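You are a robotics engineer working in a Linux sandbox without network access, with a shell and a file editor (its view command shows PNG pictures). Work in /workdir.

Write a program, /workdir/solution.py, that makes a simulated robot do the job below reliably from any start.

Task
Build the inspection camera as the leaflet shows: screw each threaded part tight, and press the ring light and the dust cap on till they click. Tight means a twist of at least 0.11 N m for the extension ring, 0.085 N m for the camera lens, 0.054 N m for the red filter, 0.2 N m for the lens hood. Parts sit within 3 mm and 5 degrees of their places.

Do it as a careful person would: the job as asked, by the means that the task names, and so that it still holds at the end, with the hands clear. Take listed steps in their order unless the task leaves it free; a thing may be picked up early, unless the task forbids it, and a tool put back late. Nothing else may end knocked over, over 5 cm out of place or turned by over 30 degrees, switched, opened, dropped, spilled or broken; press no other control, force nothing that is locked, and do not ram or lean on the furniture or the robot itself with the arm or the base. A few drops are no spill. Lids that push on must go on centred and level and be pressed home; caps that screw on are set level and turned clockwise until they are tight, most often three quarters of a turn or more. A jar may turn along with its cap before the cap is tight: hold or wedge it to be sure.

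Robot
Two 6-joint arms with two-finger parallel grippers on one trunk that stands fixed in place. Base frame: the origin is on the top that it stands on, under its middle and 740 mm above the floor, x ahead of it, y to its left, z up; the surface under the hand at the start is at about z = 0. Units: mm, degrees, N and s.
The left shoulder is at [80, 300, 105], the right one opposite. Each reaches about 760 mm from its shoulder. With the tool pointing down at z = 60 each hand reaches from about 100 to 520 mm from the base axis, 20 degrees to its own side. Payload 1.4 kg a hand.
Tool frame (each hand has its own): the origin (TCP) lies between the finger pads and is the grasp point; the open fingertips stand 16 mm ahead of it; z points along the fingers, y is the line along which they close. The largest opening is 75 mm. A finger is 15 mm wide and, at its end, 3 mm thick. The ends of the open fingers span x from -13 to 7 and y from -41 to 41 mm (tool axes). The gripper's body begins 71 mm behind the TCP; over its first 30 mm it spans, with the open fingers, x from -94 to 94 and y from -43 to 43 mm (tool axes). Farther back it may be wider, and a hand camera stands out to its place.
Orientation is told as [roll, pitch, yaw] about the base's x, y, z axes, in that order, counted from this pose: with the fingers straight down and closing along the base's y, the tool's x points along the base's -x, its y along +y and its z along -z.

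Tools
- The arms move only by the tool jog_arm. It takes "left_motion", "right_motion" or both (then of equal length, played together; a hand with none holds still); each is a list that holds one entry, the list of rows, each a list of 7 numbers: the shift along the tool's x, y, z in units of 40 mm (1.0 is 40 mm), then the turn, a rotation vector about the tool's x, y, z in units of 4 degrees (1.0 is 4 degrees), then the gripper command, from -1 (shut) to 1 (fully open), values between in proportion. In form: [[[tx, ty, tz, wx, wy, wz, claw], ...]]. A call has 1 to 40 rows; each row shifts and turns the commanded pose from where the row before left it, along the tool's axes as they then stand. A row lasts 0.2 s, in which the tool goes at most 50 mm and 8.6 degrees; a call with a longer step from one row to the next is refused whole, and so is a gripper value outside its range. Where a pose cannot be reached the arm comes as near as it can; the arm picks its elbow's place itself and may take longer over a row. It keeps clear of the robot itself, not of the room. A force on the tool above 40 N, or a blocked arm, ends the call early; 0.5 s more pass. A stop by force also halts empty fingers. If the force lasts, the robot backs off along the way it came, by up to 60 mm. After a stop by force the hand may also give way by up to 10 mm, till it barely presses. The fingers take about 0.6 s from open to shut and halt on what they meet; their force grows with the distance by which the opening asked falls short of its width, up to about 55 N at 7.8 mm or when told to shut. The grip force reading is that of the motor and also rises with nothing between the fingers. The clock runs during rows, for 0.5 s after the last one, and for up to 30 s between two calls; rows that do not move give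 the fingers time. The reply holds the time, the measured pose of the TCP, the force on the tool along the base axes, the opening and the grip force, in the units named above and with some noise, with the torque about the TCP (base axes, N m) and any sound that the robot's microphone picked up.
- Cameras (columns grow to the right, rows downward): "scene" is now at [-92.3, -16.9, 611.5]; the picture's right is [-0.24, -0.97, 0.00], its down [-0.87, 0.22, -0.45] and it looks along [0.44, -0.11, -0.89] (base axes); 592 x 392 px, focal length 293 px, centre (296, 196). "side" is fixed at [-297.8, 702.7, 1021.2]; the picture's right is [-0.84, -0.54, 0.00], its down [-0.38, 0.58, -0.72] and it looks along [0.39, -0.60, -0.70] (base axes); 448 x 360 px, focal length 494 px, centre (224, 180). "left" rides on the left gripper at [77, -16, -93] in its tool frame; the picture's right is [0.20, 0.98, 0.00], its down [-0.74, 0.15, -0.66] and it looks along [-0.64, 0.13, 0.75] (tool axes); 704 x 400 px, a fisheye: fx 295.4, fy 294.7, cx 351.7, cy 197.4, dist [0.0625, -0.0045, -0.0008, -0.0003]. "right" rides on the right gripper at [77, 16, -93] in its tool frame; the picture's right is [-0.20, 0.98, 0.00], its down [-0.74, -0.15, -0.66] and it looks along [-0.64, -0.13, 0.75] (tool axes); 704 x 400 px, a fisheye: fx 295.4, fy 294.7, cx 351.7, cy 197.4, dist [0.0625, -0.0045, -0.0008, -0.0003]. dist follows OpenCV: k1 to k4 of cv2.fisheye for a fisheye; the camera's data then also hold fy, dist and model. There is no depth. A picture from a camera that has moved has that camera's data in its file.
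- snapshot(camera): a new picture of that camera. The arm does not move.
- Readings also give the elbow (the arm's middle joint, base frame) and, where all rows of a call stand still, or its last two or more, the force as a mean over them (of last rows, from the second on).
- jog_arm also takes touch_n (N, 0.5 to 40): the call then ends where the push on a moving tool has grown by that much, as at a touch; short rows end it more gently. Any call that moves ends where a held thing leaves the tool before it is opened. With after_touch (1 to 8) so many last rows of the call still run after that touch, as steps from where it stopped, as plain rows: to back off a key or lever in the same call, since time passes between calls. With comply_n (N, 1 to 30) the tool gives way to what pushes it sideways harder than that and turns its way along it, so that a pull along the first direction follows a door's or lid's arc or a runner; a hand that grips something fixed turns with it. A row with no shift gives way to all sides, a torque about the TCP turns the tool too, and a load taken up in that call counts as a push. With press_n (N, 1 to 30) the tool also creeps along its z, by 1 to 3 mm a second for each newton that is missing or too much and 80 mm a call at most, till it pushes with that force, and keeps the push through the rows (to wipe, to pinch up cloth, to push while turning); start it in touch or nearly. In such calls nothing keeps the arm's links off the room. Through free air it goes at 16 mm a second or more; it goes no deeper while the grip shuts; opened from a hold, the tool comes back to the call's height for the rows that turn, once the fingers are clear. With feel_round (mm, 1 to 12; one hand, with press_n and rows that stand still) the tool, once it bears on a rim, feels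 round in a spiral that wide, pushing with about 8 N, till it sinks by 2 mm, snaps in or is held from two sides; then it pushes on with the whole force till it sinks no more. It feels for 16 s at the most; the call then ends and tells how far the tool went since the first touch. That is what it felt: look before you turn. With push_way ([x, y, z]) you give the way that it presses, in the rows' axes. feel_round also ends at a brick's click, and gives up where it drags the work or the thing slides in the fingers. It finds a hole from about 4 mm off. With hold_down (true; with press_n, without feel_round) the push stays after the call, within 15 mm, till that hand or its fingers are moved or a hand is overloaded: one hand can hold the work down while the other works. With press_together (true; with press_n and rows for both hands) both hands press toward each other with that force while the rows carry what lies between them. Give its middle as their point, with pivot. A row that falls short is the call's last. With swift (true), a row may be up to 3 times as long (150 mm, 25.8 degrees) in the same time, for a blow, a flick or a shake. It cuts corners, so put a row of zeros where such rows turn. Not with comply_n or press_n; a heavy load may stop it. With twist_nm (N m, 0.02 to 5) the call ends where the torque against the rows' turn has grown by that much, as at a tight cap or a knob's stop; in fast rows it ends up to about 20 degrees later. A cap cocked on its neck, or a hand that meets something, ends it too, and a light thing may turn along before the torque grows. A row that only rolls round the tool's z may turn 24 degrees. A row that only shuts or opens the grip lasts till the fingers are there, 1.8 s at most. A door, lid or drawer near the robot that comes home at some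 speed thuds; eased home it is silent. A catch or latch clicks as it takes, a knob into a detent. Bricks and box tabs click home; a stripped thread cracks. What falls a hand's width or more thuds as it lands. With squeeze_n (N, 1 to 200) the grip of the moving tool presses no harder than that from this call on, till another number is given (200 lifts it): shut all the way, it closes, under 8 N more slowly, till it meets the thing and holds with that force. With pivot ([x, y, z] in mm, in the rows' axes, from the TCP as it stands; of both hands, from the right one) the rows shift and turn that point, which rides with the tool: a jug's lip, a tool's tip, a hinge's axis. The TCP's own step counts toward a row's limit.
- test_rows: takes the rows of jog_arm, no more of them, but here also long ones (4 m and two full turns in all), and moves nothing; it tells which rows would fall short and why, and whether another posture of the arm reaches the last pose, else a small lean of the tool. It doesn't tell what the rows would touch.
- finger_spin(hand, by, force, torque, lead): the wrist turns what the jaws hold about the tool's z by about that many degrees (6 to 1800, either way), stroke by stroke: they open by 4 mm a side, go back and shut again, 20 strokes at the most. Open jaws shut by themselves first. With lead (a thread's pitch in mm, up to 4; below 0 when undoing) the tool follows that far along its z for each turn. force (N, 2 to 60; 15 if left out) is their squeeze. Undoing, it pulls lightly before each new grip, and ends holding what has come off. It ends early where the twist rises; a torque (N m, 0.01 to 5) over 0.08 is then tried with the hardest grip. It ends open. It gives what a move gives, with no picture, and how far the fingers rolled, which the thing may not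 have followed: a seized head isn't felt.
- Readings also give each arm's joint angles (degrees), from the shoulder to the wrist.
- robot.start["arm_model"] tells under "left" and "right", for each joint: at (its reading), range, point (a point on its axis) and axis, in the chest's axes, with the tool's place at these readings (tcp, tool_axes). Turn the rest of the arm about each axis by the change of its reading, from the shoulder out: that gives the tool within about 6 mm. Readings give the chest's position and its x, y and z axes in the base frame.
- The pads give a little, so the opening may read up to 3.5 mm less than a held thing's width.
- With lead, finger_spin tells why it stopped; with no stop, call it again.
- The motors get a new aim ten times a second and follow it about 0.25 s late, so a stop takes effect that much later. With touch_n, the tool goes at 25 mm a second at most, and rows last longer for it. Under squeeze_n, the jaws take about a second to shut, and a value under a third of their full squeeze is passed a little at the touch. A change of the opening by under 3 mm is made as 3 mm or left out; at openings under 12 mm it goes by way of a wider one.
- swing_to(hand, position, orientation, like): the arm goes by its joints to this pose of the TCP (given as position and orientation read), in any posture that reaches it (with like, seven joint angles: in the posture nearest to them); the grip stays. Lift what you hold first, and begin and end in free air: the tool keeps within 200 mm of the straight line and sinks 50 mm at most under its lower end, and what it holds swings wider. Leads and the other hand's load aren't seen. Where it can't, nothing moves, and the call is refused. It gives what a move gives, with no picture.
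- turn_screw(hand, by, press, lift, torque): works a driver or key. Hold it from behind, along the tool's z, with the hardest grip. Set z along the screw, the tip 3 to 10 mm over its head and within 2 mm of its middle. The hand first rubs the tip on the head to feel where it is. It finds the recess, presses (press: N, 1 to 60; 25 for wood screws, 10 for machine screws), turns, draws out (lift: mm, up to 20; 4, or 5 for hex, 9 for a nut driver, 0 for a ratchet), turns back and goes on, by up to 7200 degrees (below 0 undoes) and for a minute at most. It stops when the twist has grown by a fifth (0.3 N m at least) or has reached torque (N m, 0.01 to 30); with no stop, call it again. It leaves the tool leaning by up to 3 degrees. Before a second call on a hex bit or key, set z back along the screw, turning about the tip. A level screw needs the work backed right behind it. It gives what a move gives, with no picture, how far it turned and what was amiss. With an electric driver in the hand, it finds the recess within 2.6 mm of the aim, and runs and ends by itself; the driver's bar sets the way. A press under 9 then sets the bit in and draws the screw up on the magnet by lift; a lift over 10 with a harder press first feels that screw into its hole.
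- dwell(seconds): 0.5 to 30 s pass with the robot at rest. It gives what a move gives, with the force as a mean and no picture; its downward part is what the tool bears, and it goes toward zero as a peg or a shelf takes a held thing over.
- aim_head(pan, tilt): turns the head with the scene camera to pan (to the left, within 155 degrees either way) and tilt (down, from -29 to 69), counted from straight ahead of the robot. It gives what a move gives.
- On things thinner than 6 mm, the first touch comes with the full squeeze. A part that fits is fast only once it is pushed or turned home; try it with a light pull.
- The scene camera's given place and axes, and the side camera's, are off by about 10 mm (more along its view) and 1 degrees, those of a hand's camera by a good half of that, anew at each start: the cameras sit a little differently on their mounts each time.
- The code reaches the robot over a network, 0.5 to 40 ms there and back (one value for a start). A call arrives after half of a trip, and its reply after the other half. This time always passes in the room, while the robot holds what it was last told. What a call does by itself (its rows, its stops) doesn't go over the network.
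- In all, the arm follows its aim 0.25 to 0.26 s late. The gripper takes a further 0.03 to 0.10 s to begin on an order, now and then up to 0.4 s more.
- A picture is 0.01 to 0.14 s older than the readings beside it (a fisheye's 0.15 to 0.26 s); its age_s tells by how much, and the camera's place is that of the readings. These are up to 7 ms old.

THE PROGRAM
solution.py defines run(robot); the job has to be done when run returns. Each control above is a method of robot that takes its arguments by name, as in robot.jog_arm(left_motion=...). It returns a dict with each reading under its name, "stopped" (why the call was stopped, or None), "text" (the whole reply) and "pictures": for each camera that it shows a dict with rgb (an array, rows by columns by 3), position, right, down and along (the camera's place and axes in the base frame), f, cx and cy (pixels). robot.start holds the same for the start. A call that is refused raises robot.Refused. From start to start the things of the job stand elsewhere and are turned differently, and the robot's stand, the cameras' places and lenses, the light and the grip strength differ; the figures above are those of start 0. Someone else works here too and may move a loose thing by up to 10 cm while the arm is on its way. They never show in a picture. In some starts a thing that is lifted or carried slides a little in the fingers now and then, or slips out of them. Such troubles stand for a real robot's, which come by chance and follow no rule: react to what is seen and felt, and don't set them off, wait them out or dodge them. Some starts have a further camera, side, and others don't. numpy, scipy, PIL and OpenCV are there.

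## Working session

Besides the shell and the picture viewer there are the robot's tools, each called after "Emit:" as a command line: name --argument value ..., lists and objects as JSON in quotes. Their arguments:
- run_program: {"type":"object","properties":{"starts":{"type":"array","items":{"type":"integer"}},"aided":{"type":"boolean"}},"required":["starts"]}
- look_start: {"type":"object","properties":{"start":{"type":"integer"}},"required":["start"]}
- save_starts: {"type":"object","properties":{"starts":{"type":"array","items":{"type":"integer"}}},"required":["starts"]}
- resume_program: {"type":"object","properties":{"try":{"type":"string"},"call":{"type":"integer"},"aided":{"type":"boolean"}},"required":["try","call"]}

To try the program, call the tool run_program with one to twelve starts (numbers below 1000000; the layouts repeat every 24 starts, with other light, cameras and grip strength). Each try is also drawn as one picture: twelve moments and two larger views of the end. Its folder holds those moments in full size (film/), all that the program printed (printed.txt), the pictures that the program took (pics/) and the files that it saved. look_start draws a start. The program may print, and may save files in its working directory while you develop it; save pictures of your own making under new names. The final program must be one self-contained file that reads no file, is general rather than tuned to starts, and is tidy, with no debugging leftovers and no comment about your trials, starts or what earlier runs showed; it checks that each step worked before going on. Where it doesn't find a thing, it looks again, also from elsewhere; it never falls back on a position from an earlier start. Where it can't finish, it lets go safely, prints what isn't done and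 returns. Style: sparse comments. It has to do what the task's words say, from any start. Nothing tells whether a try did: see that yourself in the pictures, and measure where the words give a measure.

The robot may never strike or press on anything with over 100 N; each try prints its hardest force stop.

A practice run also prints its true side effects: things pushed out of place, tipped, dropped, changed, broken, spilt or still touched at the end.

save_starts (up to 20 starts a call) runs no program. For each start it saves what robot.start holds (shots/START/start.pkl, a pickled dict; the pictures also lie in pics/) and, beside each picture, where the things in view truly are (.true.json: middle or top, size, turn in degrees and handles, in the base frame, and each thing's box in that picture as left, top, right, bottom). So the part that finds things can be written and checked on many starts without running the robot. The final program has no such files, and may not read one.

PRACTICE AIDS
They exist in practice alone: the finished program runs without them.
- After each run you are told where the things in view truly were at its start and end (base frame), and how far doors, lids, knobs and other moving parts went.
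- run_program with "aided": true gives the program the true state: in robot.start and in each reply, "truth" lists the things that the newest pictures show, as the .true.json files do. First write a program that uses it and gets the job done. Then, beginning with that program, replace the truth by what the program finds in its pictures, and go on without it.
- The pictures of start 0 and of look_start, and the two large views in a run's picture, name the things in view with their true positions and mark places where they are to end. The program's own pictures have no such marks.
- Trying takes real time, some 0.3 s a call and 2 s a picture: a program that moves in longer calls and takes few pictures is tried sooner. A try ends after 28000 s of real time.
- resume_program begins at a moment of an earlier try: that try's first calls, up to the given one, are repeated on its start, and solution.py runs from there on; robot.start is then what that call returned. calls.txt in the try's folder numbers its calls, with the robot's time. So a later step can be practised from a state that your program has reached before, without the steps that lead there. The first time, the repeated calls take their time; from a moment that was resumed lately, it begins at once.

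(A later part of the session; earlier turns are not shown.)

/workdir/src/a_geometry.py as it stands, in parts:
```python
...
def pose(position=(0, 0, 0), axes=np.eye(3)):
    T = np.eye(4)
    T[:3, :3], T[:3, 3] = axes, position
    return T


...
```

```bash
cd /workdir; cat > dv.sh <<'E'
#!/bin/bash
# dv.sh RUN START [grep -v pattern]
for d in /workdir/runs/$(printf %03d $1)_start${2:-*}; do echo "== ${d##*/}"; grep -vE "spot|fingers|${3:-  turned}" $d/dev.txt | sed 's/; the commanded pose.*//' | cut -c1-${W:-130}; done
E
chmod +x dv.sh; ./dv.sh 17 4; grep "  turned" runs/017*/dev.txt | awk '{printf "%s%s:%s ",$3,$4,substr($5,3)}'
```

```text
== 017_start4
c35 picked camera body right -50.63 0.00 55.70
c46 carried camera body right [140.00 -42.00 0.00]
c56 picked extension ring left 60.00 0.00 30.20
c69 over [0.4 0.4 50.4] r18 F-1 T 0.01 true 0,2,51 t0 y-51 | 131,-46 y173
c71 stirred [-0.8 -0.5 45.8] r18 F1 T -0.02 true -0,-0,47 t0 y-52 | 131,-45 y174
c181 unsettled [0.44 0.28 -1.06]
c205 done [-1.5 0.5 67.6] r-12 F18 T 0.34 true -0,-1,44 t0 y-52 | 137,-35 y152
c209 MOUNTED ring 137,-35,44 y100 t0 | body 137,-35,0 y151 t0
c220 picked camera lens left 108.00 0.00 30.80
c237 over [-0.2 0.0 62.9] r108 F-2 T 0.00 true -1,-1,63 t0 y-73 | 137,-35 y151
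c239 stirred [0.6 -0.4 59.3] r107 F3 T -0.01 true -0,-1,59 t1 y-74 | 138,-35 y151
c255 unsettled [-1.16 0.78 0.31]
c286 unsettled [-1.06 -0.11 -0.11]
c316 done [5.1 -2.6 92.7] r76 F17 T 0.37 true 0,-0,56 t0 y-74 | 149,-37 y122
c320 MOUNTED lens 149,-37,56 y48 t0 | body 149,-37,0 y122 t0
c329 picked red filter left 48.00 0.00 30.50
c343 unsettled [-0.86 0.82 0.91]
c348 over [0.0 -0.5 97.2] r108 F-0 T -0.02 true 0,-1,98 t0 y-41 | 149,-37 y122
c350 stirred [-0.6 -0.4 91.7] r108 F4 T -0.01 true 0,1,93 t0 y-41 | 149,-38 y122
c401 unsettled [-1.05 0.35 -0.16]
c415 done [1.6 -1.2 114.5] r98 F10 T 0.27 true -0,0,91 t0 y-41 | 150,-39 y116
c419 MOUNTED filter 150,-39,91 y75 t0 | body 150,-39,0 y116 t0
c430 picked ring light right 108.00 0.00 53.20
c440 over [0.2 0.6 107.7] r108 F-2 T -0.02 true -0,-1,108 t0 y18 | 150,-39 y116
c442 stirred [-1.6 -1.3 96.0] r108 F0 T 0.01 true -0,-2,96 t2 y18 | 150,-39 y116
c443 deep [-1.0 -0.6 48.3] r107 F8 T 0.02 true -0,-2,48 t1 y18 | 150,-39 y116
c445   press 12 [-1.9 -1.1 78.3] r107 F15 T 0.04 true -0,-2,48 t1 y18 | 150,-39 y116
c446   press 18 [-1.8 -2.1 77.7] r107 F17 T 0.03 true -0,-2,48 t0 y18 | 150,-39 y116
c447   press 23 [-2.8 -2.0 74.9] r107 F22 T 0.09 true -1,-2,48 t0 y18 | 150,-39 y116
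c448   press 28 [-2.7 -4.3 73.3] r107 F26 T -0.02 true -0,-2,48 t0 y18 | 150,-39 y116
c449   ! jog_arm  {'heard': 'snap'}
c449   press 32 [-2.3 -2.9 62.1] r108 F28 T -0.03 true -0,0,42 t0 y19 | 150,-39 y116
c449 done [-2.3 -2.9 62.1] r108 F28 T -0.03 true -0,0,42 t0 y19 | 150,-39 y116
c453 MOUNTED light 150,-39,42 y135 t0 | body 150,-39,0 y116 t0
c465 picked diffuser ring right 96.00 0.00 47.60
c481 over [-0.0 0.3 107.1] r108 F-1 T 0.01 true -0,-1,108 t1 y-97 | 150,-39 y116
c483 stirred [-1.6 -0.2 98.7] r108 F2 T 0.00 true -0,-2,99 t1 y-97 | 150,-39 y116
c483 done [-2.0 0.0 121.1] r108 F2 T 0.00 true -0,-2,99 t1 y-97 | 150,-39 y116
c487 MOUNTED ring 150,-40,94 y20 t0 | body 150,-39,0 y116 t0
c494 picked lens hood right 108.00 0.00 57.40
c508 over [-0.0 0.0 110.2] r108 F-1 T 0.00 true -0,-2,111 t0 y-90 | 150,-39 y116
c510 stirred [-0.4 -1.5 99.7] r108 F1 T 0.03 true -0,-3,100 t1 y-90 | 150,-39 y116
c552 unsettled [-0.54 0.94 -0.17]
c585 done [-0.2 1.4 117.9] r-4 F25 T 0.48 true -0,-0,93 t0 y-154 | 151,-35 y78
c589 MOUNTED hood 151,-35,93 y-76 t0 | body 151,-35,0 y78 t0
c604 unsettled [0.03 -1.41 -2.05]
c605 picked dust cap right 108.00 0.00 20.40
c618 over [0.1 0.3 120.7] r108 F-0 T -0.02 true 1,-0,119 t1 y-83 | 151,-35 y78
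c620 stirred [-1.6 1.2 112.0] r108 F3 T 0.01 true -0,-0,111 t0 y-83 | 151,-35 y78
c622   ! jog_arm  {'heard': 'snap'}
c622   press 12 [-3.1 1.2 136.3] r108 F14 T 0.05 true -0,-0,110 t0 y-84 | 151,-35 y78
c622 done [-3.1 1.2 136.3] r108 F14 T 0.05 true -0,-0,110 t0 y-84 | 151,-35 y78
c626 MOUNTED cap 151,-35,110 y-6 t0 | body 151,-35,0 y78 t0
c629 END body 151,-35,0 y78 t0 | ring 151,-35,44 y26 t0 | lens 151,-35,56 y4 t0 | filter 151,-35,91 y37 t0 | light 151,-35,42 y78 
72p9:0.02 89p9:-0.01 161p9:0.05 179p9:-0.05 251p9:0.03 268p9:-0.03 340p9:0.01 358p9:-0.01 430p9:0.05 448p9:0.03 520p9:0.07 539p9:0.07 611p9:0.04 629p9:-0.03 701p9:-0.02 719p9:-0.03 791p9:0.07 810p9:-0.02 882p9:0.04 900p9:-0.00 972p9:-0.02 990p9:0.06 1062p9:0.02 1080p9:0.09 1091p14:0.21 1102p18:0.28 1113p18:0.39 72p9:0.02 144p9:0.08 215p9:0.01 287p9:-0.04 359p9:0.04 431p9:0.04 503p9:0.12 514p13:0.08 586p9:0.09 597p13:0.08 647p9:0.07 719p9:0.09 791p9:0.09 863p9:0.01 935p9:0.07 1007p9:0.11 1018p13:0.12 1029p17:0.12 1040p21:0.05 1080p9:0.10 1091p13:0.12 1102p17:0.30 1113p17:0.31 72p9:0.09 144p9:0.08 215p9:-0.03 287p9:0.05 359p9:0.06 431p9:0.02 503p9:0.04 575p9:0.06 647p9:0.07 719p9:0.07 791p9:0.07 863p9:0.12 874p13:0.07 946p9:0.09 1018p9:0.08 1080p9:0.18 1091p10:0.28 72p9:0.04 144p9:0.10 155p22:-0.01 216p9:0.11 227p22:-0.02 299p9:0.08 371p9:0.12 382p22:0.03 432p9:0.17 443p22:0.05 515p9:0.08 587p9:0.11 598p22:0.09 609p26:0.10 620p30:0.09 648p9:0.05 720p9:0.04 792p9:0.12 803p22:0.07 864p9:0.15 875p22:0.01 947p9:0.06 1019p9:0.12 1030p22:0.10 1041p26:0.11 1052p30:0.11 1063p34:0.12 1074p34:0.10 1085p34:0.03 1157p9:0.30 1168p22:0.35 1179p26:0.48 1190p26:0.43 
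```

```bash
cd /workdir && ls && wc -l src/*.py && cat mk.sh e9.py devlog.py && cat src/a_geometry.py src/c_parts.py
```

```text
an1.py
ba.py
base0.py
common.py
dev1.py
dev2.py
dev3.py
devlog.py
devseed.py
dv.sh
e1.py
e10.py
e11.py
e2.py
e3.py
e4.py
e5.py
e5lib.py
e6.py
e7.py
e8.py
e9.py
ed.py
fingerfit.py
fingerfit2.py
fits.pkl
fv.py
geofit.py
jl.py
kin.py
kin0.py
kinfit.py
kinfit2.py
lay.py
mk.sh
mont.py
mounts.pkl
o1
o2
p1.py
pics
pnp.pkl
replay.py
runs
shots
showfit.py
solution.py
src
start0
t1.py
t2.py
t_col.py
t_ekf.py
t_spot.py
v
  125 src/a_geometry.py
  194 src/b_vision.py
  113 src/c_parts.py
   80 src/d_belief.py
   79 src/d_spotting.py
  185 src/e_arm.py
  158 src/f_bench.py
   91 src/g_paths.py
  208 src/h_hands.py
  210 src/j_job.py
 1443 total
#!/bin/bash
cd /workdir; cat src/[a-z]_*.py devlog.py "$@" > solution.py; python3 -c "import ast;ast.parse(open('/workdir/solution.py').read())"
def main(robot):
    job=Job(robot);job.build()
    robot.snapshot(camera='scene');log('END',tru(*PARTS))

# ---- development only
import pickle
np.set_printoptions(precision=2,suppress=True,linewidth=220)
STD=('stopped','text','time','chest position','chest axes','head pan, tilt','truth','pictures','arm_model','taken')
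REC=None
def fmt(x):
    if isinstance(x,(float,np.floating)): return '%.2f'%x
    if isinstance(x,np.ndarray): return '['+' '.join('%.2f'%v for v in x.ravel())+']'
    return str(x)
LINES=[]
def log(*a): LINES.append(' '.join(['c%d'%len(REC.log) if REC else '']+[fmt(x) for x in a]))
def log_fit(picture,part,model,fit,taken,belief):
    if REC is None: return
    uv=picture.project(apply(fit.pose,model(fit.pose).points))
    e=[e for e in REC.log if e['call']=='snapshot'][-1]
    e.setdefault('fits',[]).append(dict(name=part.name,uv=uv[picture.shows(uv)].astype(np.float32),support=fit.support,count=fit.count,taken=taken,surprise=getattr(belief,'surprise',0),pose=fit.pose))
class Rec:
    def __init__(s,robot):
        s._r=robot;s.start=robot.start;s.Refused=robot.Refused;s.log=[];s.tag='';s.truth={t['name']:t for t in robot.start.get('truth') or []}
    def __getattr__(s,n):
        f=getattr(s._r,n)
        def g(**k):
            try: r=f(**k)
            except s.Refused as e:
                s.log.append(dict(call=n,args=k,tag=s.tag,r={}));log('REFUSED',n,e);raise
            q=dict(r);q['pictures']={c:{**{k:v for k,v in p.items() if k!='rgb'},'png':cv2.imencode('.png',np.asarray(p['rgb'],np.uint8))[1]} for c,p in r.get('pictures',{}).items()}
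            s.log.append(dict(call=n,args=k,tag=s.tag,r=q))
            for t in r.get('truth') or []: s.truth[t['name']]=t
            extra={k:v for k,v in r.items() if k not in STD and not k.startswith(('left_','right_')) and 'allow a turn' not in k}
            if (extra or r.get('stopped')) and n!='test_rows': log('  !',n,(r.get('stopped') or '')[:110],{k:v for k,v in extra.items() if not k.startswith('stopped')} or '')
            return r
        return g
    def save(s): open('dev.txt','w').write('\n'.join(LINES)+'\n');pickle.dump(dict(start=s.start,log=s.log),open('log.pkl','wb'))
def true_pose(t):
    c=np.array(t['centre'],float);R=rz(t['yaw'])
    if t['name']=='camera body': c=c-4.5*R[:,1]
    return pose([c[0],c[1],t['foot_top_z'][0]],R)
def tru(*parts):
    return ' | '.join('%s %s y%d t%d'%(p.name.split()[-1],'%.0f,%.0f,%.0f'%tuple(true_pose(t)[:3,3]),t['yaw'],t['tilt']) for p in parts for t in [REC.truth.get(p.name)] if t)
def run(robot):
    global REC
    REC=Rec(robot)
    try: main(REC)
    except Exception:
        import traceback;log('CRASH',traceback.format_exc());print('CRASH')
    finally: REC.save()
def st(job,arm,part,tag):
    r=arm.reply;h=arm.hand
    foot=(arm.tool()@job.belief.pose(part)) if arm.holding else arm.tool()
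    a,b=(true_pose(REC.truth[p.name])[:3,3] if p.name in REC.truth else np.zeros(3) for p in(part,BODY));g=lambda p,k:REC.truth.get(p.name,{}).get(k,0)
    log(tag,'[%.1f %.1f %.1f]'%tuple(foot[:3,3]-job.place_of(BODY)),'r%.0f'%arm.stance()[0],'F%.0f'%r.get(h+'_mean force',r[h+'_ft_force'])[2],'T',r[h+'_ft_torque'][2],'true %.0f,%.0f,%.0f'%tuple(a-b),'t%d y%d | %.0f,%.0f y%d'%(g(part,'tilt'),wrap(g(part,'yaw')-g(BODY,'yaw')),b[0],b[1],g(BODY,'yaw')))
"""Builds the inspection camera that the leaflet shows. Units: mm, degrees, N and N m."""
import re
from dataclasses import dataclass

import cv2
import numpy as np
from scipy.linalg import block_diag
from scipy.spatial.transform import Rotation

UP = np.array([0.0, 0.0, 1.0])
DOWN = np.diag([-1.0, 1.0, -1.0])
SIDE = {'left': 1.0, 'right': -1.0}
JOINT_LOW = np.array([-148.0, -88, 20, -88, 2, -118])
JOINT_HIGH = np.array([173.0, 118, 175, 88, 178, 118])
WRIST = np.array([-44.0, 0.0, -166.3])


# ---------------------------------------------------------------- geometry

def rx(angle):
    c, s = np.cos(np.radians(angle)), np.sin(np.radians(angle))
    return np.array([[1, 0, 0], [0, c, -s], [0, s, c]])


def ry(angle):
    c, s = np.cos(np.radians(angle)), np.sin(np.radians(angle))
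    return np.array([[c, 0, s], [0, 1, 0], [-s, 0, c]])


def rz(angle):
    c, s = np.cos(np.radians(angle)), np.sin(np.radians(angle))
    return np.array([[c, -s, 0], [s, c, 0], [0, 0, 1]])


def rotation(vector):
    return cv2.Rodrigues(np.radians(np.array(vector, float)))[0]


def rotation_vector(matrix):
    return Rotation.from_matrix(matrix).as_rotvec(degrees=True)


def pose(position=(0, 0, 0), axes=np.eye(3)):
    T = np.eye(4)
    T[:3, :3], T[:3, 3] = axes, position
    return T


def nudge(six):
    return pose(six[:3], rotation(six[3:6]))


def inverse(T):
    return pose(-T[:3, :3].T @ T[:3, 3], T[:3, :3].T)


def apply(T, points):
    return np.asarray(points) @ T[:3, :3].T + T[:3, 3]


def length(vectors):
    return np.linalg.norm(vectors, axis=-1)


def unit(vectors):
    return vectors / np.maximum(length(vectors), 1e-9)[..., None]


def heading(vector):
    return np.degrees(np.arctan2(vector[1], vector[0]))


def wrap(angle, period=360.0):
    return (angle + period / 2) % period - period / 2


def tilt(T):
    return np.degrees(np.arccos(min(1.0, abs(T[2, 2]))))


# ---------------------------------------------------------------- kinematics

def linkage(hand, q):
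    """Tool pose, and a point on and the direction of each joint axis."""
    s = SIDE[hand]
    p, R = np.array([60, 300 * s, 105.0]), rz(-s * q[0])
    points, axes = [p], [-s * UP]
    for link, angle in (([20, 0, 0], q[1]), ([0, 0, 264], q[2] - 90), ([245, 0, 60], q[3] - 90)):
        p = p + R @ link
        points.append(p)
        axes.append(R[:, 1])
        R = R @ ry(angle)
    p = p + R @ [0, 0, -74]
    R = R @ rx(s * (q[4] - 90))
    points += [p, p]
    axes += [s * R[:, 0], s * R[:, 2]]
    R = R @ rz(s * q[5]) @ DOWN
    return pose(p - R @ WRIST, R), np.array(points), np.array(axes)


def forward(hand, q):
    return linkage(hand, q)[0]


def joints_for(hand, T):
    """Joint angles that put the tool at T; the elbow is left straight where T is too far."""
    s = SIDE[hand]
    w = apply(T, WRIST) - [60, 300 * s, 105]
    M = rz(-heading(w)) @ T[:3, :3] @ DOWN
    pitch, lean, roll = np.degrees([np.arctan2(M[0, 2], M[2, 2]), np.arcsin(-M[1, 2]),
                                    np.arctan2(M[1, 0], M[1, 1])])
    v = np.array([length(w[:2]) - 20, 0, w[2]]) + ry(pitch) @ [0, 0, 74]
    a, b, d = 264.0, np.hypot(245, 60), length(v)
    at_shoulder = np.arccos(np.clip((a * a + d * d - b * b) / (2 * a * d), -1, 1))
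    at_elbow = np.arccos(np.clip((a * a + b * b - d * d) / (2 * a * b), -1, 1))
    shoulder = np.degrees(np.arctan2(v[0], v[2]) - at_shoulder)
    elbow = 180 - np.degrees(at_elbow - np.arctan2(60, 245))
    return np.array([-s * heading(w), shoulder, elbow, pitch - shoulder - elbow + 180,
                     90 + s * lean, s * roll])


def joint_room(q):
    return min((q - JOINT_LOW).min(), (JOINT_HIGH - q).min())



# ---------------------------------------------------------------- the parts

@dataclass(eq=False)
class Part:
    name: str
    radius: float
    height: float
    grip: float         # height of the fingertips over its foot
    seat: float         # height of its foot in the finished camera
    edges: tuple        # (arc, radius, z, outward, channel) or ('flanks', radius, bottom, top, channel)
    solids: tuple       # (radius, bottom, top)
    twist: float = 0.0
    clicks: bool = False

    @property
    def width(self):
        return 2 * (self.solids[-1][0] if self.solids else self.radius)

    @property
    def reach(self):
        return self.radius if self.solids else 1.42 * self.radius

    def pieces(self, eye):
        found = []
        for kind, radius, z, more, channel in self.edges:
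            if kind == 'box':
                found += box(eye, radius, z, more, channel)
            elif kind == 'flanks':
                found += flanks(eye, radius, z, more, channel)
            else:
                found.append(circle(eye, radius, z, kind, more, channel))
        return found


BODY = Part('camera body', 28, 48, 27, 0,
            (('box', 27.3, 40.4, 2, 'blue'), ('far', 18.1, 47.6, -1, 'blue'),
             ('near', 17.9, 47.4, 1, 'pale'), ('near', 13.4, 47.7, -1, 'pale')), ())
EXTENSION = Part('extension ring', 15.5, 16, 6.5, 44,
                 (('far', 15.6, 15.8, 1, 'yellow'), ('near', 14.9, 3.3, 1, 'yellow'),
                  ('flanks', 15.5, 5, 15, 'yellow')), ((15.5, 4, 16),), twist=0.11)
LENS = Part('camera lens', 16, 38, 20, 56,
            (('far', 15.7, 37, 1, 'dark'), ('near', 15.9, 4.6, 1, 'dark'),
             ('flanks', 16.3, 6, 30, 'dark')), ((16, 4, 38),), twist=0.085)
FILTER = Part('red filter', 16, 12, 5, 91,
              (('far', 16, 11.8, 1, 'red'), ('near', 16, 3.4, 1, 'dark'), ('flanks', 15.9, 4, 11, 'red'),
               ('near', 16.2, 10.9, 1, 'red')), ((16, 3, 12),), twist=0.054)
LIGHT = Part('ring light', 27, 58, 14, 42,
             (('far', 26.9, 58.1, 1, 'grey'), ('near', 26.9, 57.4, 1, 'grey'), ('near', 25.4, 58.4, -1, 'pale'),
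              ('far', 25.2, 56.8, -1, 'pale')), ((27, 0, 58),), clicks=True)
DIFFUSER = Part('diffuser ring', 24.4, 12, 6.5, 94,
                (('far', 24.4, 11.9, 1, 'pale'), ('near', 24.3, 0.3, 1, 'pale'), ('flanks', 24.2, 1, 11, 'pale'),
                 ('near', 17.6, 11.6, -1, 'pale')), ((24.4, 0, 12),))
HOOD = Part('lens hood', 29, 21, 7, 95,
            (('far', 29.3, 20.5, 1, 'dark'), ('near', 29, 0.3, 1, 'dark'), ('flanks', 29.5, 1, 20, 'dark'),
             ('near', 21.5, 19.7, -1, 'dark')), ((29, 0, 21),), twist=0.2)
CAP = Part('dust cap', 26, 20, 8.5, 112,
           (('far', 26, 6.5, 1, 'yellow'), ('near', 25.9, 5.2, 1, 'yellow')), ((26, 4, 7), (11, 7, 20)), clicks=True)
PARTS = (BODY, EXTENSION, LENS, FILTER, LIGHT, DIFFUSER, HOOD, CAP)

FINGERTIP = 16.7
FINGER_EDGE = np.array([[7.24, 20.25, -41.22], [7.27, 7.58, -10.72], [7.32, 2.68, 16.94], [6.6, 0.13, 16.65],
                        [-3.57, 0.05, 16.6], [-16.29, 0.11, 2.87], [-24.38, 0.62, -6.12], [-40.29, 0.06, -18.31]])
FINGER_ROOT = np.array([[-94, 0, -65], [8, 0, -70], [8, 32, -70], [8, 28, -58]])
MOUNT = {'left': (77.55, -16.17, -93.14, -34.35, -27.95, 74.69),
         'right': (77.52, 16.06, -93.26, -29.49, -36.24, 96.81)}


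def on_finger(points, opening, side):
    return (points + [0, opening / 2, 0]) * [1, side, 1]


def finger_outline(opening):
    pieces = []
    for side in (-1, 1):
        corners = on_finger(FINGER_EDGE, opening, side)
        for k, falls in enumerate([(0, side, 0)] * 2 + [(1, 0, 1)] + [(0, -side, 0)] * 4):
            pieces.append(line(corners[k], corners[k + 1], np.array(falls), 'dark'))
    return Outline(pieces)


def mask_fingers(picture, mount, opening):
    for side in (-1, 1):
        corners = on_finger(np.vstack([FINGER_EDGE, FINGER_ROOT]), opening, side)
        border = np.vstack([np.linspace(a, b, 5) for a, b in zip(corners, np.roll(corners, -1, 0))])
        pixels = np.rint(picture.project(apply(inverse(mount), border))).astype(np.int32)
        cv2.fillPoly(picture.usable, [pixels], 0)
        cv2.polylines(picture.usable, [pixels], True, 0, 9)
    picture.usable[305:] = 0


def stack_outline(stack, T, blockers=()):
    """Visible edges of {part: height} on one axis at T; blockers are other [(part, pose)] in view."""
    eye, pieces = inverse(T)[:3, 3], []
    for part, height in stack.items():
        for points, tangents, falls, channel in part.pieces(eye - height * UP):
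            points = points + height * UP
            seen = np.ones(len(points), bool)
            for other, level in stack.items():
                for radius, bottom, top in other.solids[other is part:]:
                    if other is part or PARTS.index(other) > PARTS.index(part) or other is LIGHT and part is DIFFUSER:
                        seen &= ~behind_cylinder(points, eye, radius + 1.5, level + bottom - 1, level + top + 1)
            pieces.append((points[seen], np.broadcast_to(tangents, points.shape)[seen],
                           np.broadcast_to(falls, points.shape)[seen], channel))
    outline = Outline(pieces)
    for other, at in blockers:
        points = apply(inverse(at) @ T, outline.points)
        for radius, bottom, top in other.solids or ((38, 0, other.height),):
            hidden = behind_cylinder(points, inverse(at)[:3, 3], radius + 2, bottom - 1, top + 1)
            outline.keep(~hidden)
            points = points[~hidden]
    return outline
```

```bash
cd /workdir && cat src/b_vision.py src/d_belief.py src/d_spotting.py
```

```text
# ---------------------------------------------------------------- pictures

CHANNELS = {'yellow': (0.5, 0.5, -1), 'red': (1, -0.5, -0.5), 'blue': (0, -1.4, 1.4),
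            'pale': (1, 0, 0), 'dark': (0, -0.6, -0.4), 'grey': (1.6, -0.8, -0.4)}


class Picture:
    def __init__(self, data):
        self.rgb = np.asarray(data['rgb'], np.float32)
        self.focal = np.array([data['f'], data.get('fy', data['f'])])
        self.centre = np.array([data['cx'], data['cy']])
        self.dist = data.get('dist') if data.get('model') == 'fisheye' else None
        axes = np.column_stack([data['right'], data['down'], data['along']])
        self.given = pose(data['position'], Rotation.from_matrix(axes).as_matrix())
        self.usable = np.zeros(self.rgb.shape[:2], np.uint8)
        self.usable[4:-4, 4:-4] = 1
        if self.dist is not None:
            rows, columns = np.indices(self.usable.shape)
            self.usable[np.hypot(columns - self.centre[0], rows - self.centre[1]) > 1.12 * data['f']] = 0
        self.channels = {}

    def project(self, points):
        """Pixels of points given in the camera's frame."""
        xy, z = points[..., :2], points[..., 2:]
        if self.dist is None:
            return xy / np.maximum(z, 1.0) * self.focal + self.centre
        r = np.maximum(length(xy), 1e-9)[..., None]
        angle = np.arctan2(r, z)
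        angle = angle * np.polyval([*self.dist[::-1], 1], angle * angle)
        return xy / r * angle * self.focal + self.centre

    def channel(self, name):
        if name not in self.channels:
            self.channels[name] = cv2.GaussianBlur(self.rgb @ np.float32(CHANNELS[name]), (0, 0), 0.8)
        return self.channels[name]

    def sample(self, names, pixels):
        """Values at pixels[i, j], taken from the channel names[i]."""
        values = np.zeros(pixels.shape[:2], np.float32)
        for name in set(names):
            values[names == name] = cv2.remap(self.channel(name), pixels[names == name].astype(np.float32),
                                              None, cv2.INTER_CUBIC, borderMode=cv2.BORDER_REPLICATE)
        return values

    def shows(self, pixels):
        height, width = self.usable.shape
        index = np.rint(pixels).astype(int)
        return self.usable[index[..., 1].clip(0, height - 1), index[..., 0].clip(0, width - 1)] > 0


class Outline:
    """Points on a thing's edges, each with its tangent and the side on which its channel falls."""

    def __init__(self, pieces):
        self.points = np.vstack([p[0] for p in pieces])
        self.tangents, self.falls = (np.vstack([np.broadcast_to(p[k], p[0].shape) for p in pieces])
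                                     for k in (1, 2))
        self.channels = np.concatenate([np.full(len(p[0]), p[3]) for p in pieces])
        self.warps = block_diag(*(np.vander(np.linspace(-0.7, 0.7, len(p[0])), 3) for p in pieces))

    def keep(self, chosen):
        self.points, self.tangents = self.points[chosen], self.tangents[chosen]
        self.falls, self.channels, self.warps = self.falls[chosen], self.channels[chosen], self.warps[chosen]
        return self

    def drawn(self, picture, T):
        """Pixels and their normals, which point to the falling side."""
        pixels, ahead, aside = (picture.project(apply(T, self.points + 0.1 * step))
                                for step in (0, self.tangents, self.falls))
        normals = unit((ahead - pixels)[:, ::-1] * [1, -1])
        return pixels, normals * np.sign(((aside - pixels) * normals).sum(1))[:, None]


def line(start, end, falls, channel, spacing=1.2):
    start, end = np.array(start, float), np.array(end, float)
    count = max(1, int(length(end - start) / spacing))
    return start + np.outer((np.arange(count) + 0.5) / count, end - start), unit(end - start), falls, channel


def circle(eye, radius, z, arc, outward, channel):
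    """The 'near' or 'far' arc of a circle about z as seen from eye, or 'all' of it."""
    graze = np.arccos(min(1.0, radius / max(length(eye[:2]), 1e-6)))
    start, end = {'near': (-graze, graze), 'far': (graze, 2 * np.pi - graze), 'all': (0, 2 * np.pi)}[arc]
    count = max(1, int((end - start) * radius / 1.2))
    angles = np.radians(heading(eye)) + start + (end - start) * (np.arange(count) + 0.5) / count
    radial = np.column_stack([np.cos(angles), np.sin(angles), np.zeros(count)])
    return radial * radius + z * UP, np.cross(UP, radial), radial * outward, channel


def flanks(eye, radius, bottom, top, channel):
    graze = np.degrees(np.arccos(min(1.0, radius / max(length(eye[:2]), 1e-6))))
    radials = [rz(heading(eye) + side * graze)[:, 0] for side in (-1, 1)]
    return [line(r * radius + bottom * UP, r * radius + top * UP, r, channel) for r in radials]


def box(eye, half, top, corner, channel):
    """Silhouette of a square block with rounded upright edges."""
    pieces = []
    for k in range(4):
        out, along = rz(90 * k)[:, 0], rz(90 * k)[:, 1]
        facing = eye @ out > half
        middle = out * half + (0.7 if facing else top) * UP
        pieces.append(line(middle - along * (half - 4), middle + along * (half - 4), out, channel))
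        if facing != (eye @ along > half):
            foot = (out + along) * (half - corner)
            across = unit(np.cross(UP, eye - foot))
            across = across * np.sign(across @ foot)
            foot = foot + across * corner
            pieces.append(line(foot + 3 * UP, foot + (top - 3) * UP, across, channel))
    return pieces


def behind_cylinder(points, eye, radius, bottom, top):
    """Which points an upright solid cylinder hides from eye, all in the cylinder's frame."""
    ray = eye - points
    low, high = (np.clip((z - points[:, 2]) / ray[:, 2], 0, 1) for z in (bottom, top))
    nearest = -(points[:, :2] * ray[:, :2]).sum(1) / np.maximum((ray[:, :2] ** 2).sum(1), 1e-9)
    along = np.clip(nearest, low, high)[:, None]
    return (high > low) & (length(points[:, :2] + along * ray[:, :2]) < radius)


def find_edges(picture, outline, T, span):
    """Nearest strong edge across each outline point: its pixel, normal and strength."""
    pixels, normals = outline.drawn(picture, T)
    steps = np.arange(-span - 1, span + 1.01, 0.5)
    profile = picture.sample(outline.channels, pixels[:, None] + steps[:, None] * normals[:, None])
    fall = profile[:, :-2] - profile[:, 2:]
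    before, here, after = fall[:, :-2], fall[:, 1:-1], fall[:, 2:]
    peaks = here * ((here >= before) & (here > after))
    best = np.arange(len(pixels)), np.argmax(peaks * np.exp(-0.5 * (steps[2:-2] / span) ** 2), 1)
    bend = np.maximum(2 * here[best] - before[best] - after[best], 1e-6)
    shift = steps[2:-2][best[1]] + np.clip(0.25 * (after[best] - before[best]) / bend, -0.25, 0.25)
    return pixels + shift[:, None] * normals, normals, np.maximum(peaks[best], 0)


class Fit:
    """Pose of a thing in a camera's frame, from its edges. model(T) gives its outline at T."""

    def __init__(self, picture, model, guess, covariance, spans=(6, 6, 5, 4, 3, 2, 2)):
        self.pose, self.support, self.count = guess, 0.0, 0
        self.information = np.zeros((6, 6))
        prior, moved = np.linalg.inv(covariance), np.zeros(6)
        for span in spans:
            outline = model(self.pose)
            outline.keep(picture.shows(picture.project(apply(self.pose, outline.points))))
            self.count = len(outline.points)
            if self.count < 15:
                self.support = 0.0
                return
            edges, normals, strength = find_edges(picture, outline, self.pose, span)

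            def misses(T):
                return ((edges - picture.project(apply(T, outline.points))) * normals).sum(1)

            miss = misses(self.pose)
            slopes = np.column_stack([(miss - misses(self.pose @ nudge(d * 0.01))) / 0.01 for d in np.eye(6)])
            # Whole edges can be off together, by blur and by errors in the part's sizes.
            shared = np.hstack([outline.warps * np.hypot(0.25, 0.15 * picture.focal[0] / length(self.pose[:3, 3])),
                                0.3 * normals])
            step = np.zeros(6)
            for _ in range(4):
                weight = np.clip(strength / 8, 0, 1) ** 2 / (1 + ((miss - slopes @ step) / (0.5 * span)) ** 2) ** 2
                weight = weight[:, None] / 0.7 ** 2
                absorbed = np.linalg.solve(np.eye(shared.shape[1]) + shared.T @ (weight * shared), shared.T @ (weight * slopes))
                gain = (weight * (slopes - shared @ absorbed)).T
                self.information = gain @ slopes
                step = np.linalg.solve(self.information + prior, gain @ miss - prior @ moved)
            self.pose, moved = self.pose @ nudge(step), moved + step
            self.support = np.mean((np.abs(misses(self.pose)) < 1.0) & (strength > 2.5))


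def search(picture, model, guess, covariance, yaws=(0,)):
    """Best match among the likeliest poses for each shift of a thing in the picture."""
    def middle(six):
        return picture.project(apply(guess @ nudge(six), centre))

    centre = model(guess).points.mean(0)
    slopes = np.column_stack([middle(d / 2) - middle(-d / 2) for d in np.eye(6)])
    precision = np.linalg.inv(slopes @ covariance @ slopes.T)
    shifts = np.mgrid[-90:91:2, -90:91:2].reshape(2, -1).T
    shifts = shifts[((shifts @ precision) * shifts).sum(1) < 3.5 ** 2]
    likeliest, matches = covariance @ slopes.T @ precision, []
    for yaw in yaws:
        turned = pose(axes=rz(yaw))
        outline = model(guess @ turned)
        outline.keep(slice(None, None, max(1, len(outline.points) // 60)))
        pixels, normals = (a[:, None] for a in outline.drawn(picture, guess @ turned))
        pixels = pixels + sum(shift[:, None] * (outline.drawn(picture, guess @ nudge(six) @ turned)[0][:, None] - pixels)
                              for shift, six in zip(shifts.T, likeliest.T))
        inner, outer = (picture.sample(outline.channels, pixels + k * normals) for k in (-2, 2))
        scores = (np.tanh((inner - outer) / 20) * picture.shows(pixels)).mean(0)
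        matches.append((scores.max(), guess @ nudge(likeliest @ shifts[scores.argmax()]) @ turned))
    return max(matches, key=lambda match: match[0])[1]


# ---------------------------------------------------------------- estimation

def gap(a, b):
    """The nudge that takes pose a to pose b."""
    T = inverse(a) @ b
    return np.r_[T[:3, 3], np.degrees(cv2.Rodrigues(T[:3, :3])[0].ravel())]


class Belief:
    """Kalman filter over unknowns of six numbers each: a small change of a reference pose."""

    def __init__(self):
        self.slots, self.references = {}, {}
        self.mean, self.covariance = np.zeros(0), np.zeros((0, 0))

    def reset(self, key, spread, reference=np.eye(4), mean=0.0):
        if key not in self.slots:
            self.slots[key] = np.arange(6) + len(self.mean)
            self.mean, self.covariance = np.pad(self.mean, (0, 6)), np.pad(self.covariance, (0, 6))
        self.references[key] = reference
        self.forget(key, np.ones(6), mean, spread)

    def forget(self, key, share, mean, spread):
        slot = self.slots[key]
        self.mean[slot] += share * (mean - self.mean[slot])
        self.covariance[slot] *= (1 - share)[:, None]
        self.covariance[:, slot] *= 1 - share
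        self.loosen(key, np.sqrt(1 - (1 - share) ** 2) * spread)

    def loosen(self, key, spread):
        self.covariance[self.slots[key], self.slots[key]] += np.square(spread)

    def numbers(self, key):
        return self.mean[self.slots[key]]

    def pose(self, key):
        return self.references[key] @ nudge(self.numbers(key))

    def slopes(self, function, keys):
        value, slopes = function(), np.zeros((6, len(self.mean)))
        for index in np.concatenate([self.slots[key] for key in keys]):
            self.mean[index] += 0.01
            slopes[:, index] = gap(value, function()) / 0.01
            self.mean[index] -= 0.01
        return value, slopes

    def doubt(self, function, keys):
        slopes = self.slopes(function, keys)[1]
        return slopes @ self.covariance @ slopes.T

    def derive(self, key, function, keys, kept, spread):
        """Makes key the pose that function gives; kept says which of its errors carry over."""
        value, slopes = self.slopes(function, keys)
        change = np.eye(len(self.mean))
        change[self.slots[key]] = slopes * np.array(kept)[:, None]
        self.covariance = change @ self.covariance @ change.T
        self.references[key], self.mean[self.slots[key]] = value, 0.0
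        self.loosen(key, spread)

    def observe(self, function, keys, seen, information, gate=30.0):
        """Takes in a sighting of the pose that function gives, unless it is too surprising."""
        before = self.mean.copy()
        for _ in range(3):
            value, slopes = self.slopes(function, keys)
            miss = slopes @ (self.mean - before) - gap(seen, value)
            trust = np.linalg.solve(np.eye(6) + information @ slopes @ self.covariance @ slopes.T, information)
            gain = self.covariance @ slopes.T @ trust
            step = before + gain @ miss - self.mean
            self.mean = self.mean + step
            if np.abs(step).max() < 0.3:
                break
        self.surprise = miss @ trust @ miss
        if self.surprise > gate:
            self.mean = before
            return False
        self.covariance = self.covariance - gain @ slopes @ self.covariance
        self.covariance = (self.covariance + self.covariance.T) / 2
        return True


# ---------------------------------------------------------------- spotting things on the mat

TABLE = np.stack(np.meshgrid(np.arange(-110, 570, 2.0), np.arange(-570, 500, 2.0), 0.0, indexing='ij'), -1)[:, :, 0]
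# Each part from above: the least score, a height, the radius of bare mat round it, and rings (inner, outer, colour).
RINGS = {BODY: (0.1, 28, 62, (10, 32, 'blue')),
         EXTENSION: (0.25, 10, 25, (11, 15, 'yellow')),
         CAP: (0.4, 7, 34, (0, 14, 'yellow'), (18, 23, 'yellow')),
         FILTER: (0.18, 9, 25, (12, 15, 'red')),
         DIFFUSER: (0.3, 10, 34, (18, 23, 'white'), (0, 10, 'mat')),
         HOOD: (0.42, 15, 40, (23, 28, 'dark'), (0, 10, 'mat')),
         LIGHT: (0.35, 57, 34, (0, 14, 'dim'), (20, 26, 'grey')),
         LENS: (0.4, 20, 35, (7, 14, 'dark'))}


def colour_maps(picture):
    rgb = cv2.GaussianBlur(picture.rgb, (0, 0), 0.5) + 4
    red, blue = rgb[..., 0] / rgb[..., 1], rgb[..., 2] / rgb[..., 1]
    teal = (np.abs(red - 0.72) < 0.14) & (np.abs(blue - 0.97) < 0.14)
    rgb = rgb / (np.median(rgb[teal], 0) if teal.any() else 255)
    red, light, blue = rgb[..., 0] / rgb[..., 1], rgb[..., 1], rgb[..., 2] / rgb[..., 1]

    def ramp(values, start, end):
        return np.clip((values - start) / (end - start), 0, 1).astype(np.float32)

    plain = ramp(np.abs(blue - 1), 0.3, 0.17)
    mat = ramp(np.abs(red - 1), 0.22, 0.12) * plain * ramp(light, 0.25, 0.4)
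    grey = ramp(red, 1.08, 1.2) * ramp(red, 1.8, 1.6) * plain
    return {'mat': mat, 'dark': ramp(light, 0.85, 0.6) * (1 - mat) * ramp(red, 2.0, 1.7) * ramp(blue, 2.0, 1.5),
            'dim': ramp(light, 0.8, 0.55), 'grey': grey * ramp(light, 0.4, 0.65), 'white': grey * ramp(light, 1.0, 1.3),
            'yellow': ramp(blue, 0.8, 0.6) * ramp(red, 1.2, 1.4), 'blue': ramp(blue, 1.2, 1.45),
            'red': ramp(red, 1.6, 2.2) * ramp(blue, 0.65, 0.85)}


def from_above(colour, picture, camera, height):
    pixels = picture.project(apply(inverse(camera), TABLE + height * UP)).astype(np.float32)
    return cv2.remap(colour * picture.usable, pixels, None, cv2.INTER_LINEAR)


def share(plan, kernel):
    return np.maximum(cv2.filter2D(plan, -1, (kernel / kernel.sum()).astype(np.float32)), 0)


def spot(colours, picture, camera, part, allowed):
    """The place on the table that looks most like part, or None."""
    least, height, bare, *rings = RINGS[part]
    radius = 2 * np.hypot(*np.mgrid[-33:34, -33:34])
    score = allowed * share(from_above(colours['mat'], picture, camera, height), np.abs(radius - bare) <= 3) ** 3
    for inner, outer, colour in rings:
        score = score * share(from_above(colours[colour], picture, camera, height), (radius >= inner) & (radius <= outer))
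    log('spot', part.name, score.max())
    return TABLE[np.unravel_index(score.argmax(), score.shape)] if score.max() > least else None


def drum(place, radius, height):
    return np.array([place + rz(angle) @ [radius, 0, z] for angle in range(0, 360, 20) for z in (0, height)])


def paint_out(colours, picture, camera, points, kept=0.0):
    """Makes the picture show bare mat where these points are."""
    points = apply(inverse(camera), points)
    if points[:, 2].min() > 5:
        hull = cv2.convexHull(np.rint(picture.project(points)).astype(np.int32))
        covered = cv2.fillConvexPoly(np.zeros_like(picture.usable), hull, 1) > 0
        for name, colour in colours.items():
            colour[covered] = 1 if name == 'mat' else kept * colour[covered]


def spot_leaflet(colours, picture, camera):
    """The middle of the leaflet's lower edge, with x pointing away from the robot."""
    mat, paper = (from_above(colours[name], picture, camera, 0) for name in ('mat', 'grey'))
    offsets, matches = 2.0 * np.moveaxis(np.mgrid[-50:51, -120:121], 0, -1), []
    for yaw in range(-15, 16, 3):
        x, y = np.moveaxis(offsets @ rz(yaw)[:2, :2], -1, 0)
        score = (share(mat, (np.abs(x + 10) < 10) & (np.abs(y) < 210)) * (TABLE[..., 0] > 340)
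                 * share(paper, (np.abs(x - 10) < 10) & (np.abs(y) < 215)))
        matches.append((score.max(), pose(TABLE[np.unravel_index(score.argmax(), score.shape)], rz(yaw))))
    return max(matches, key=lambda match: match[0])
```

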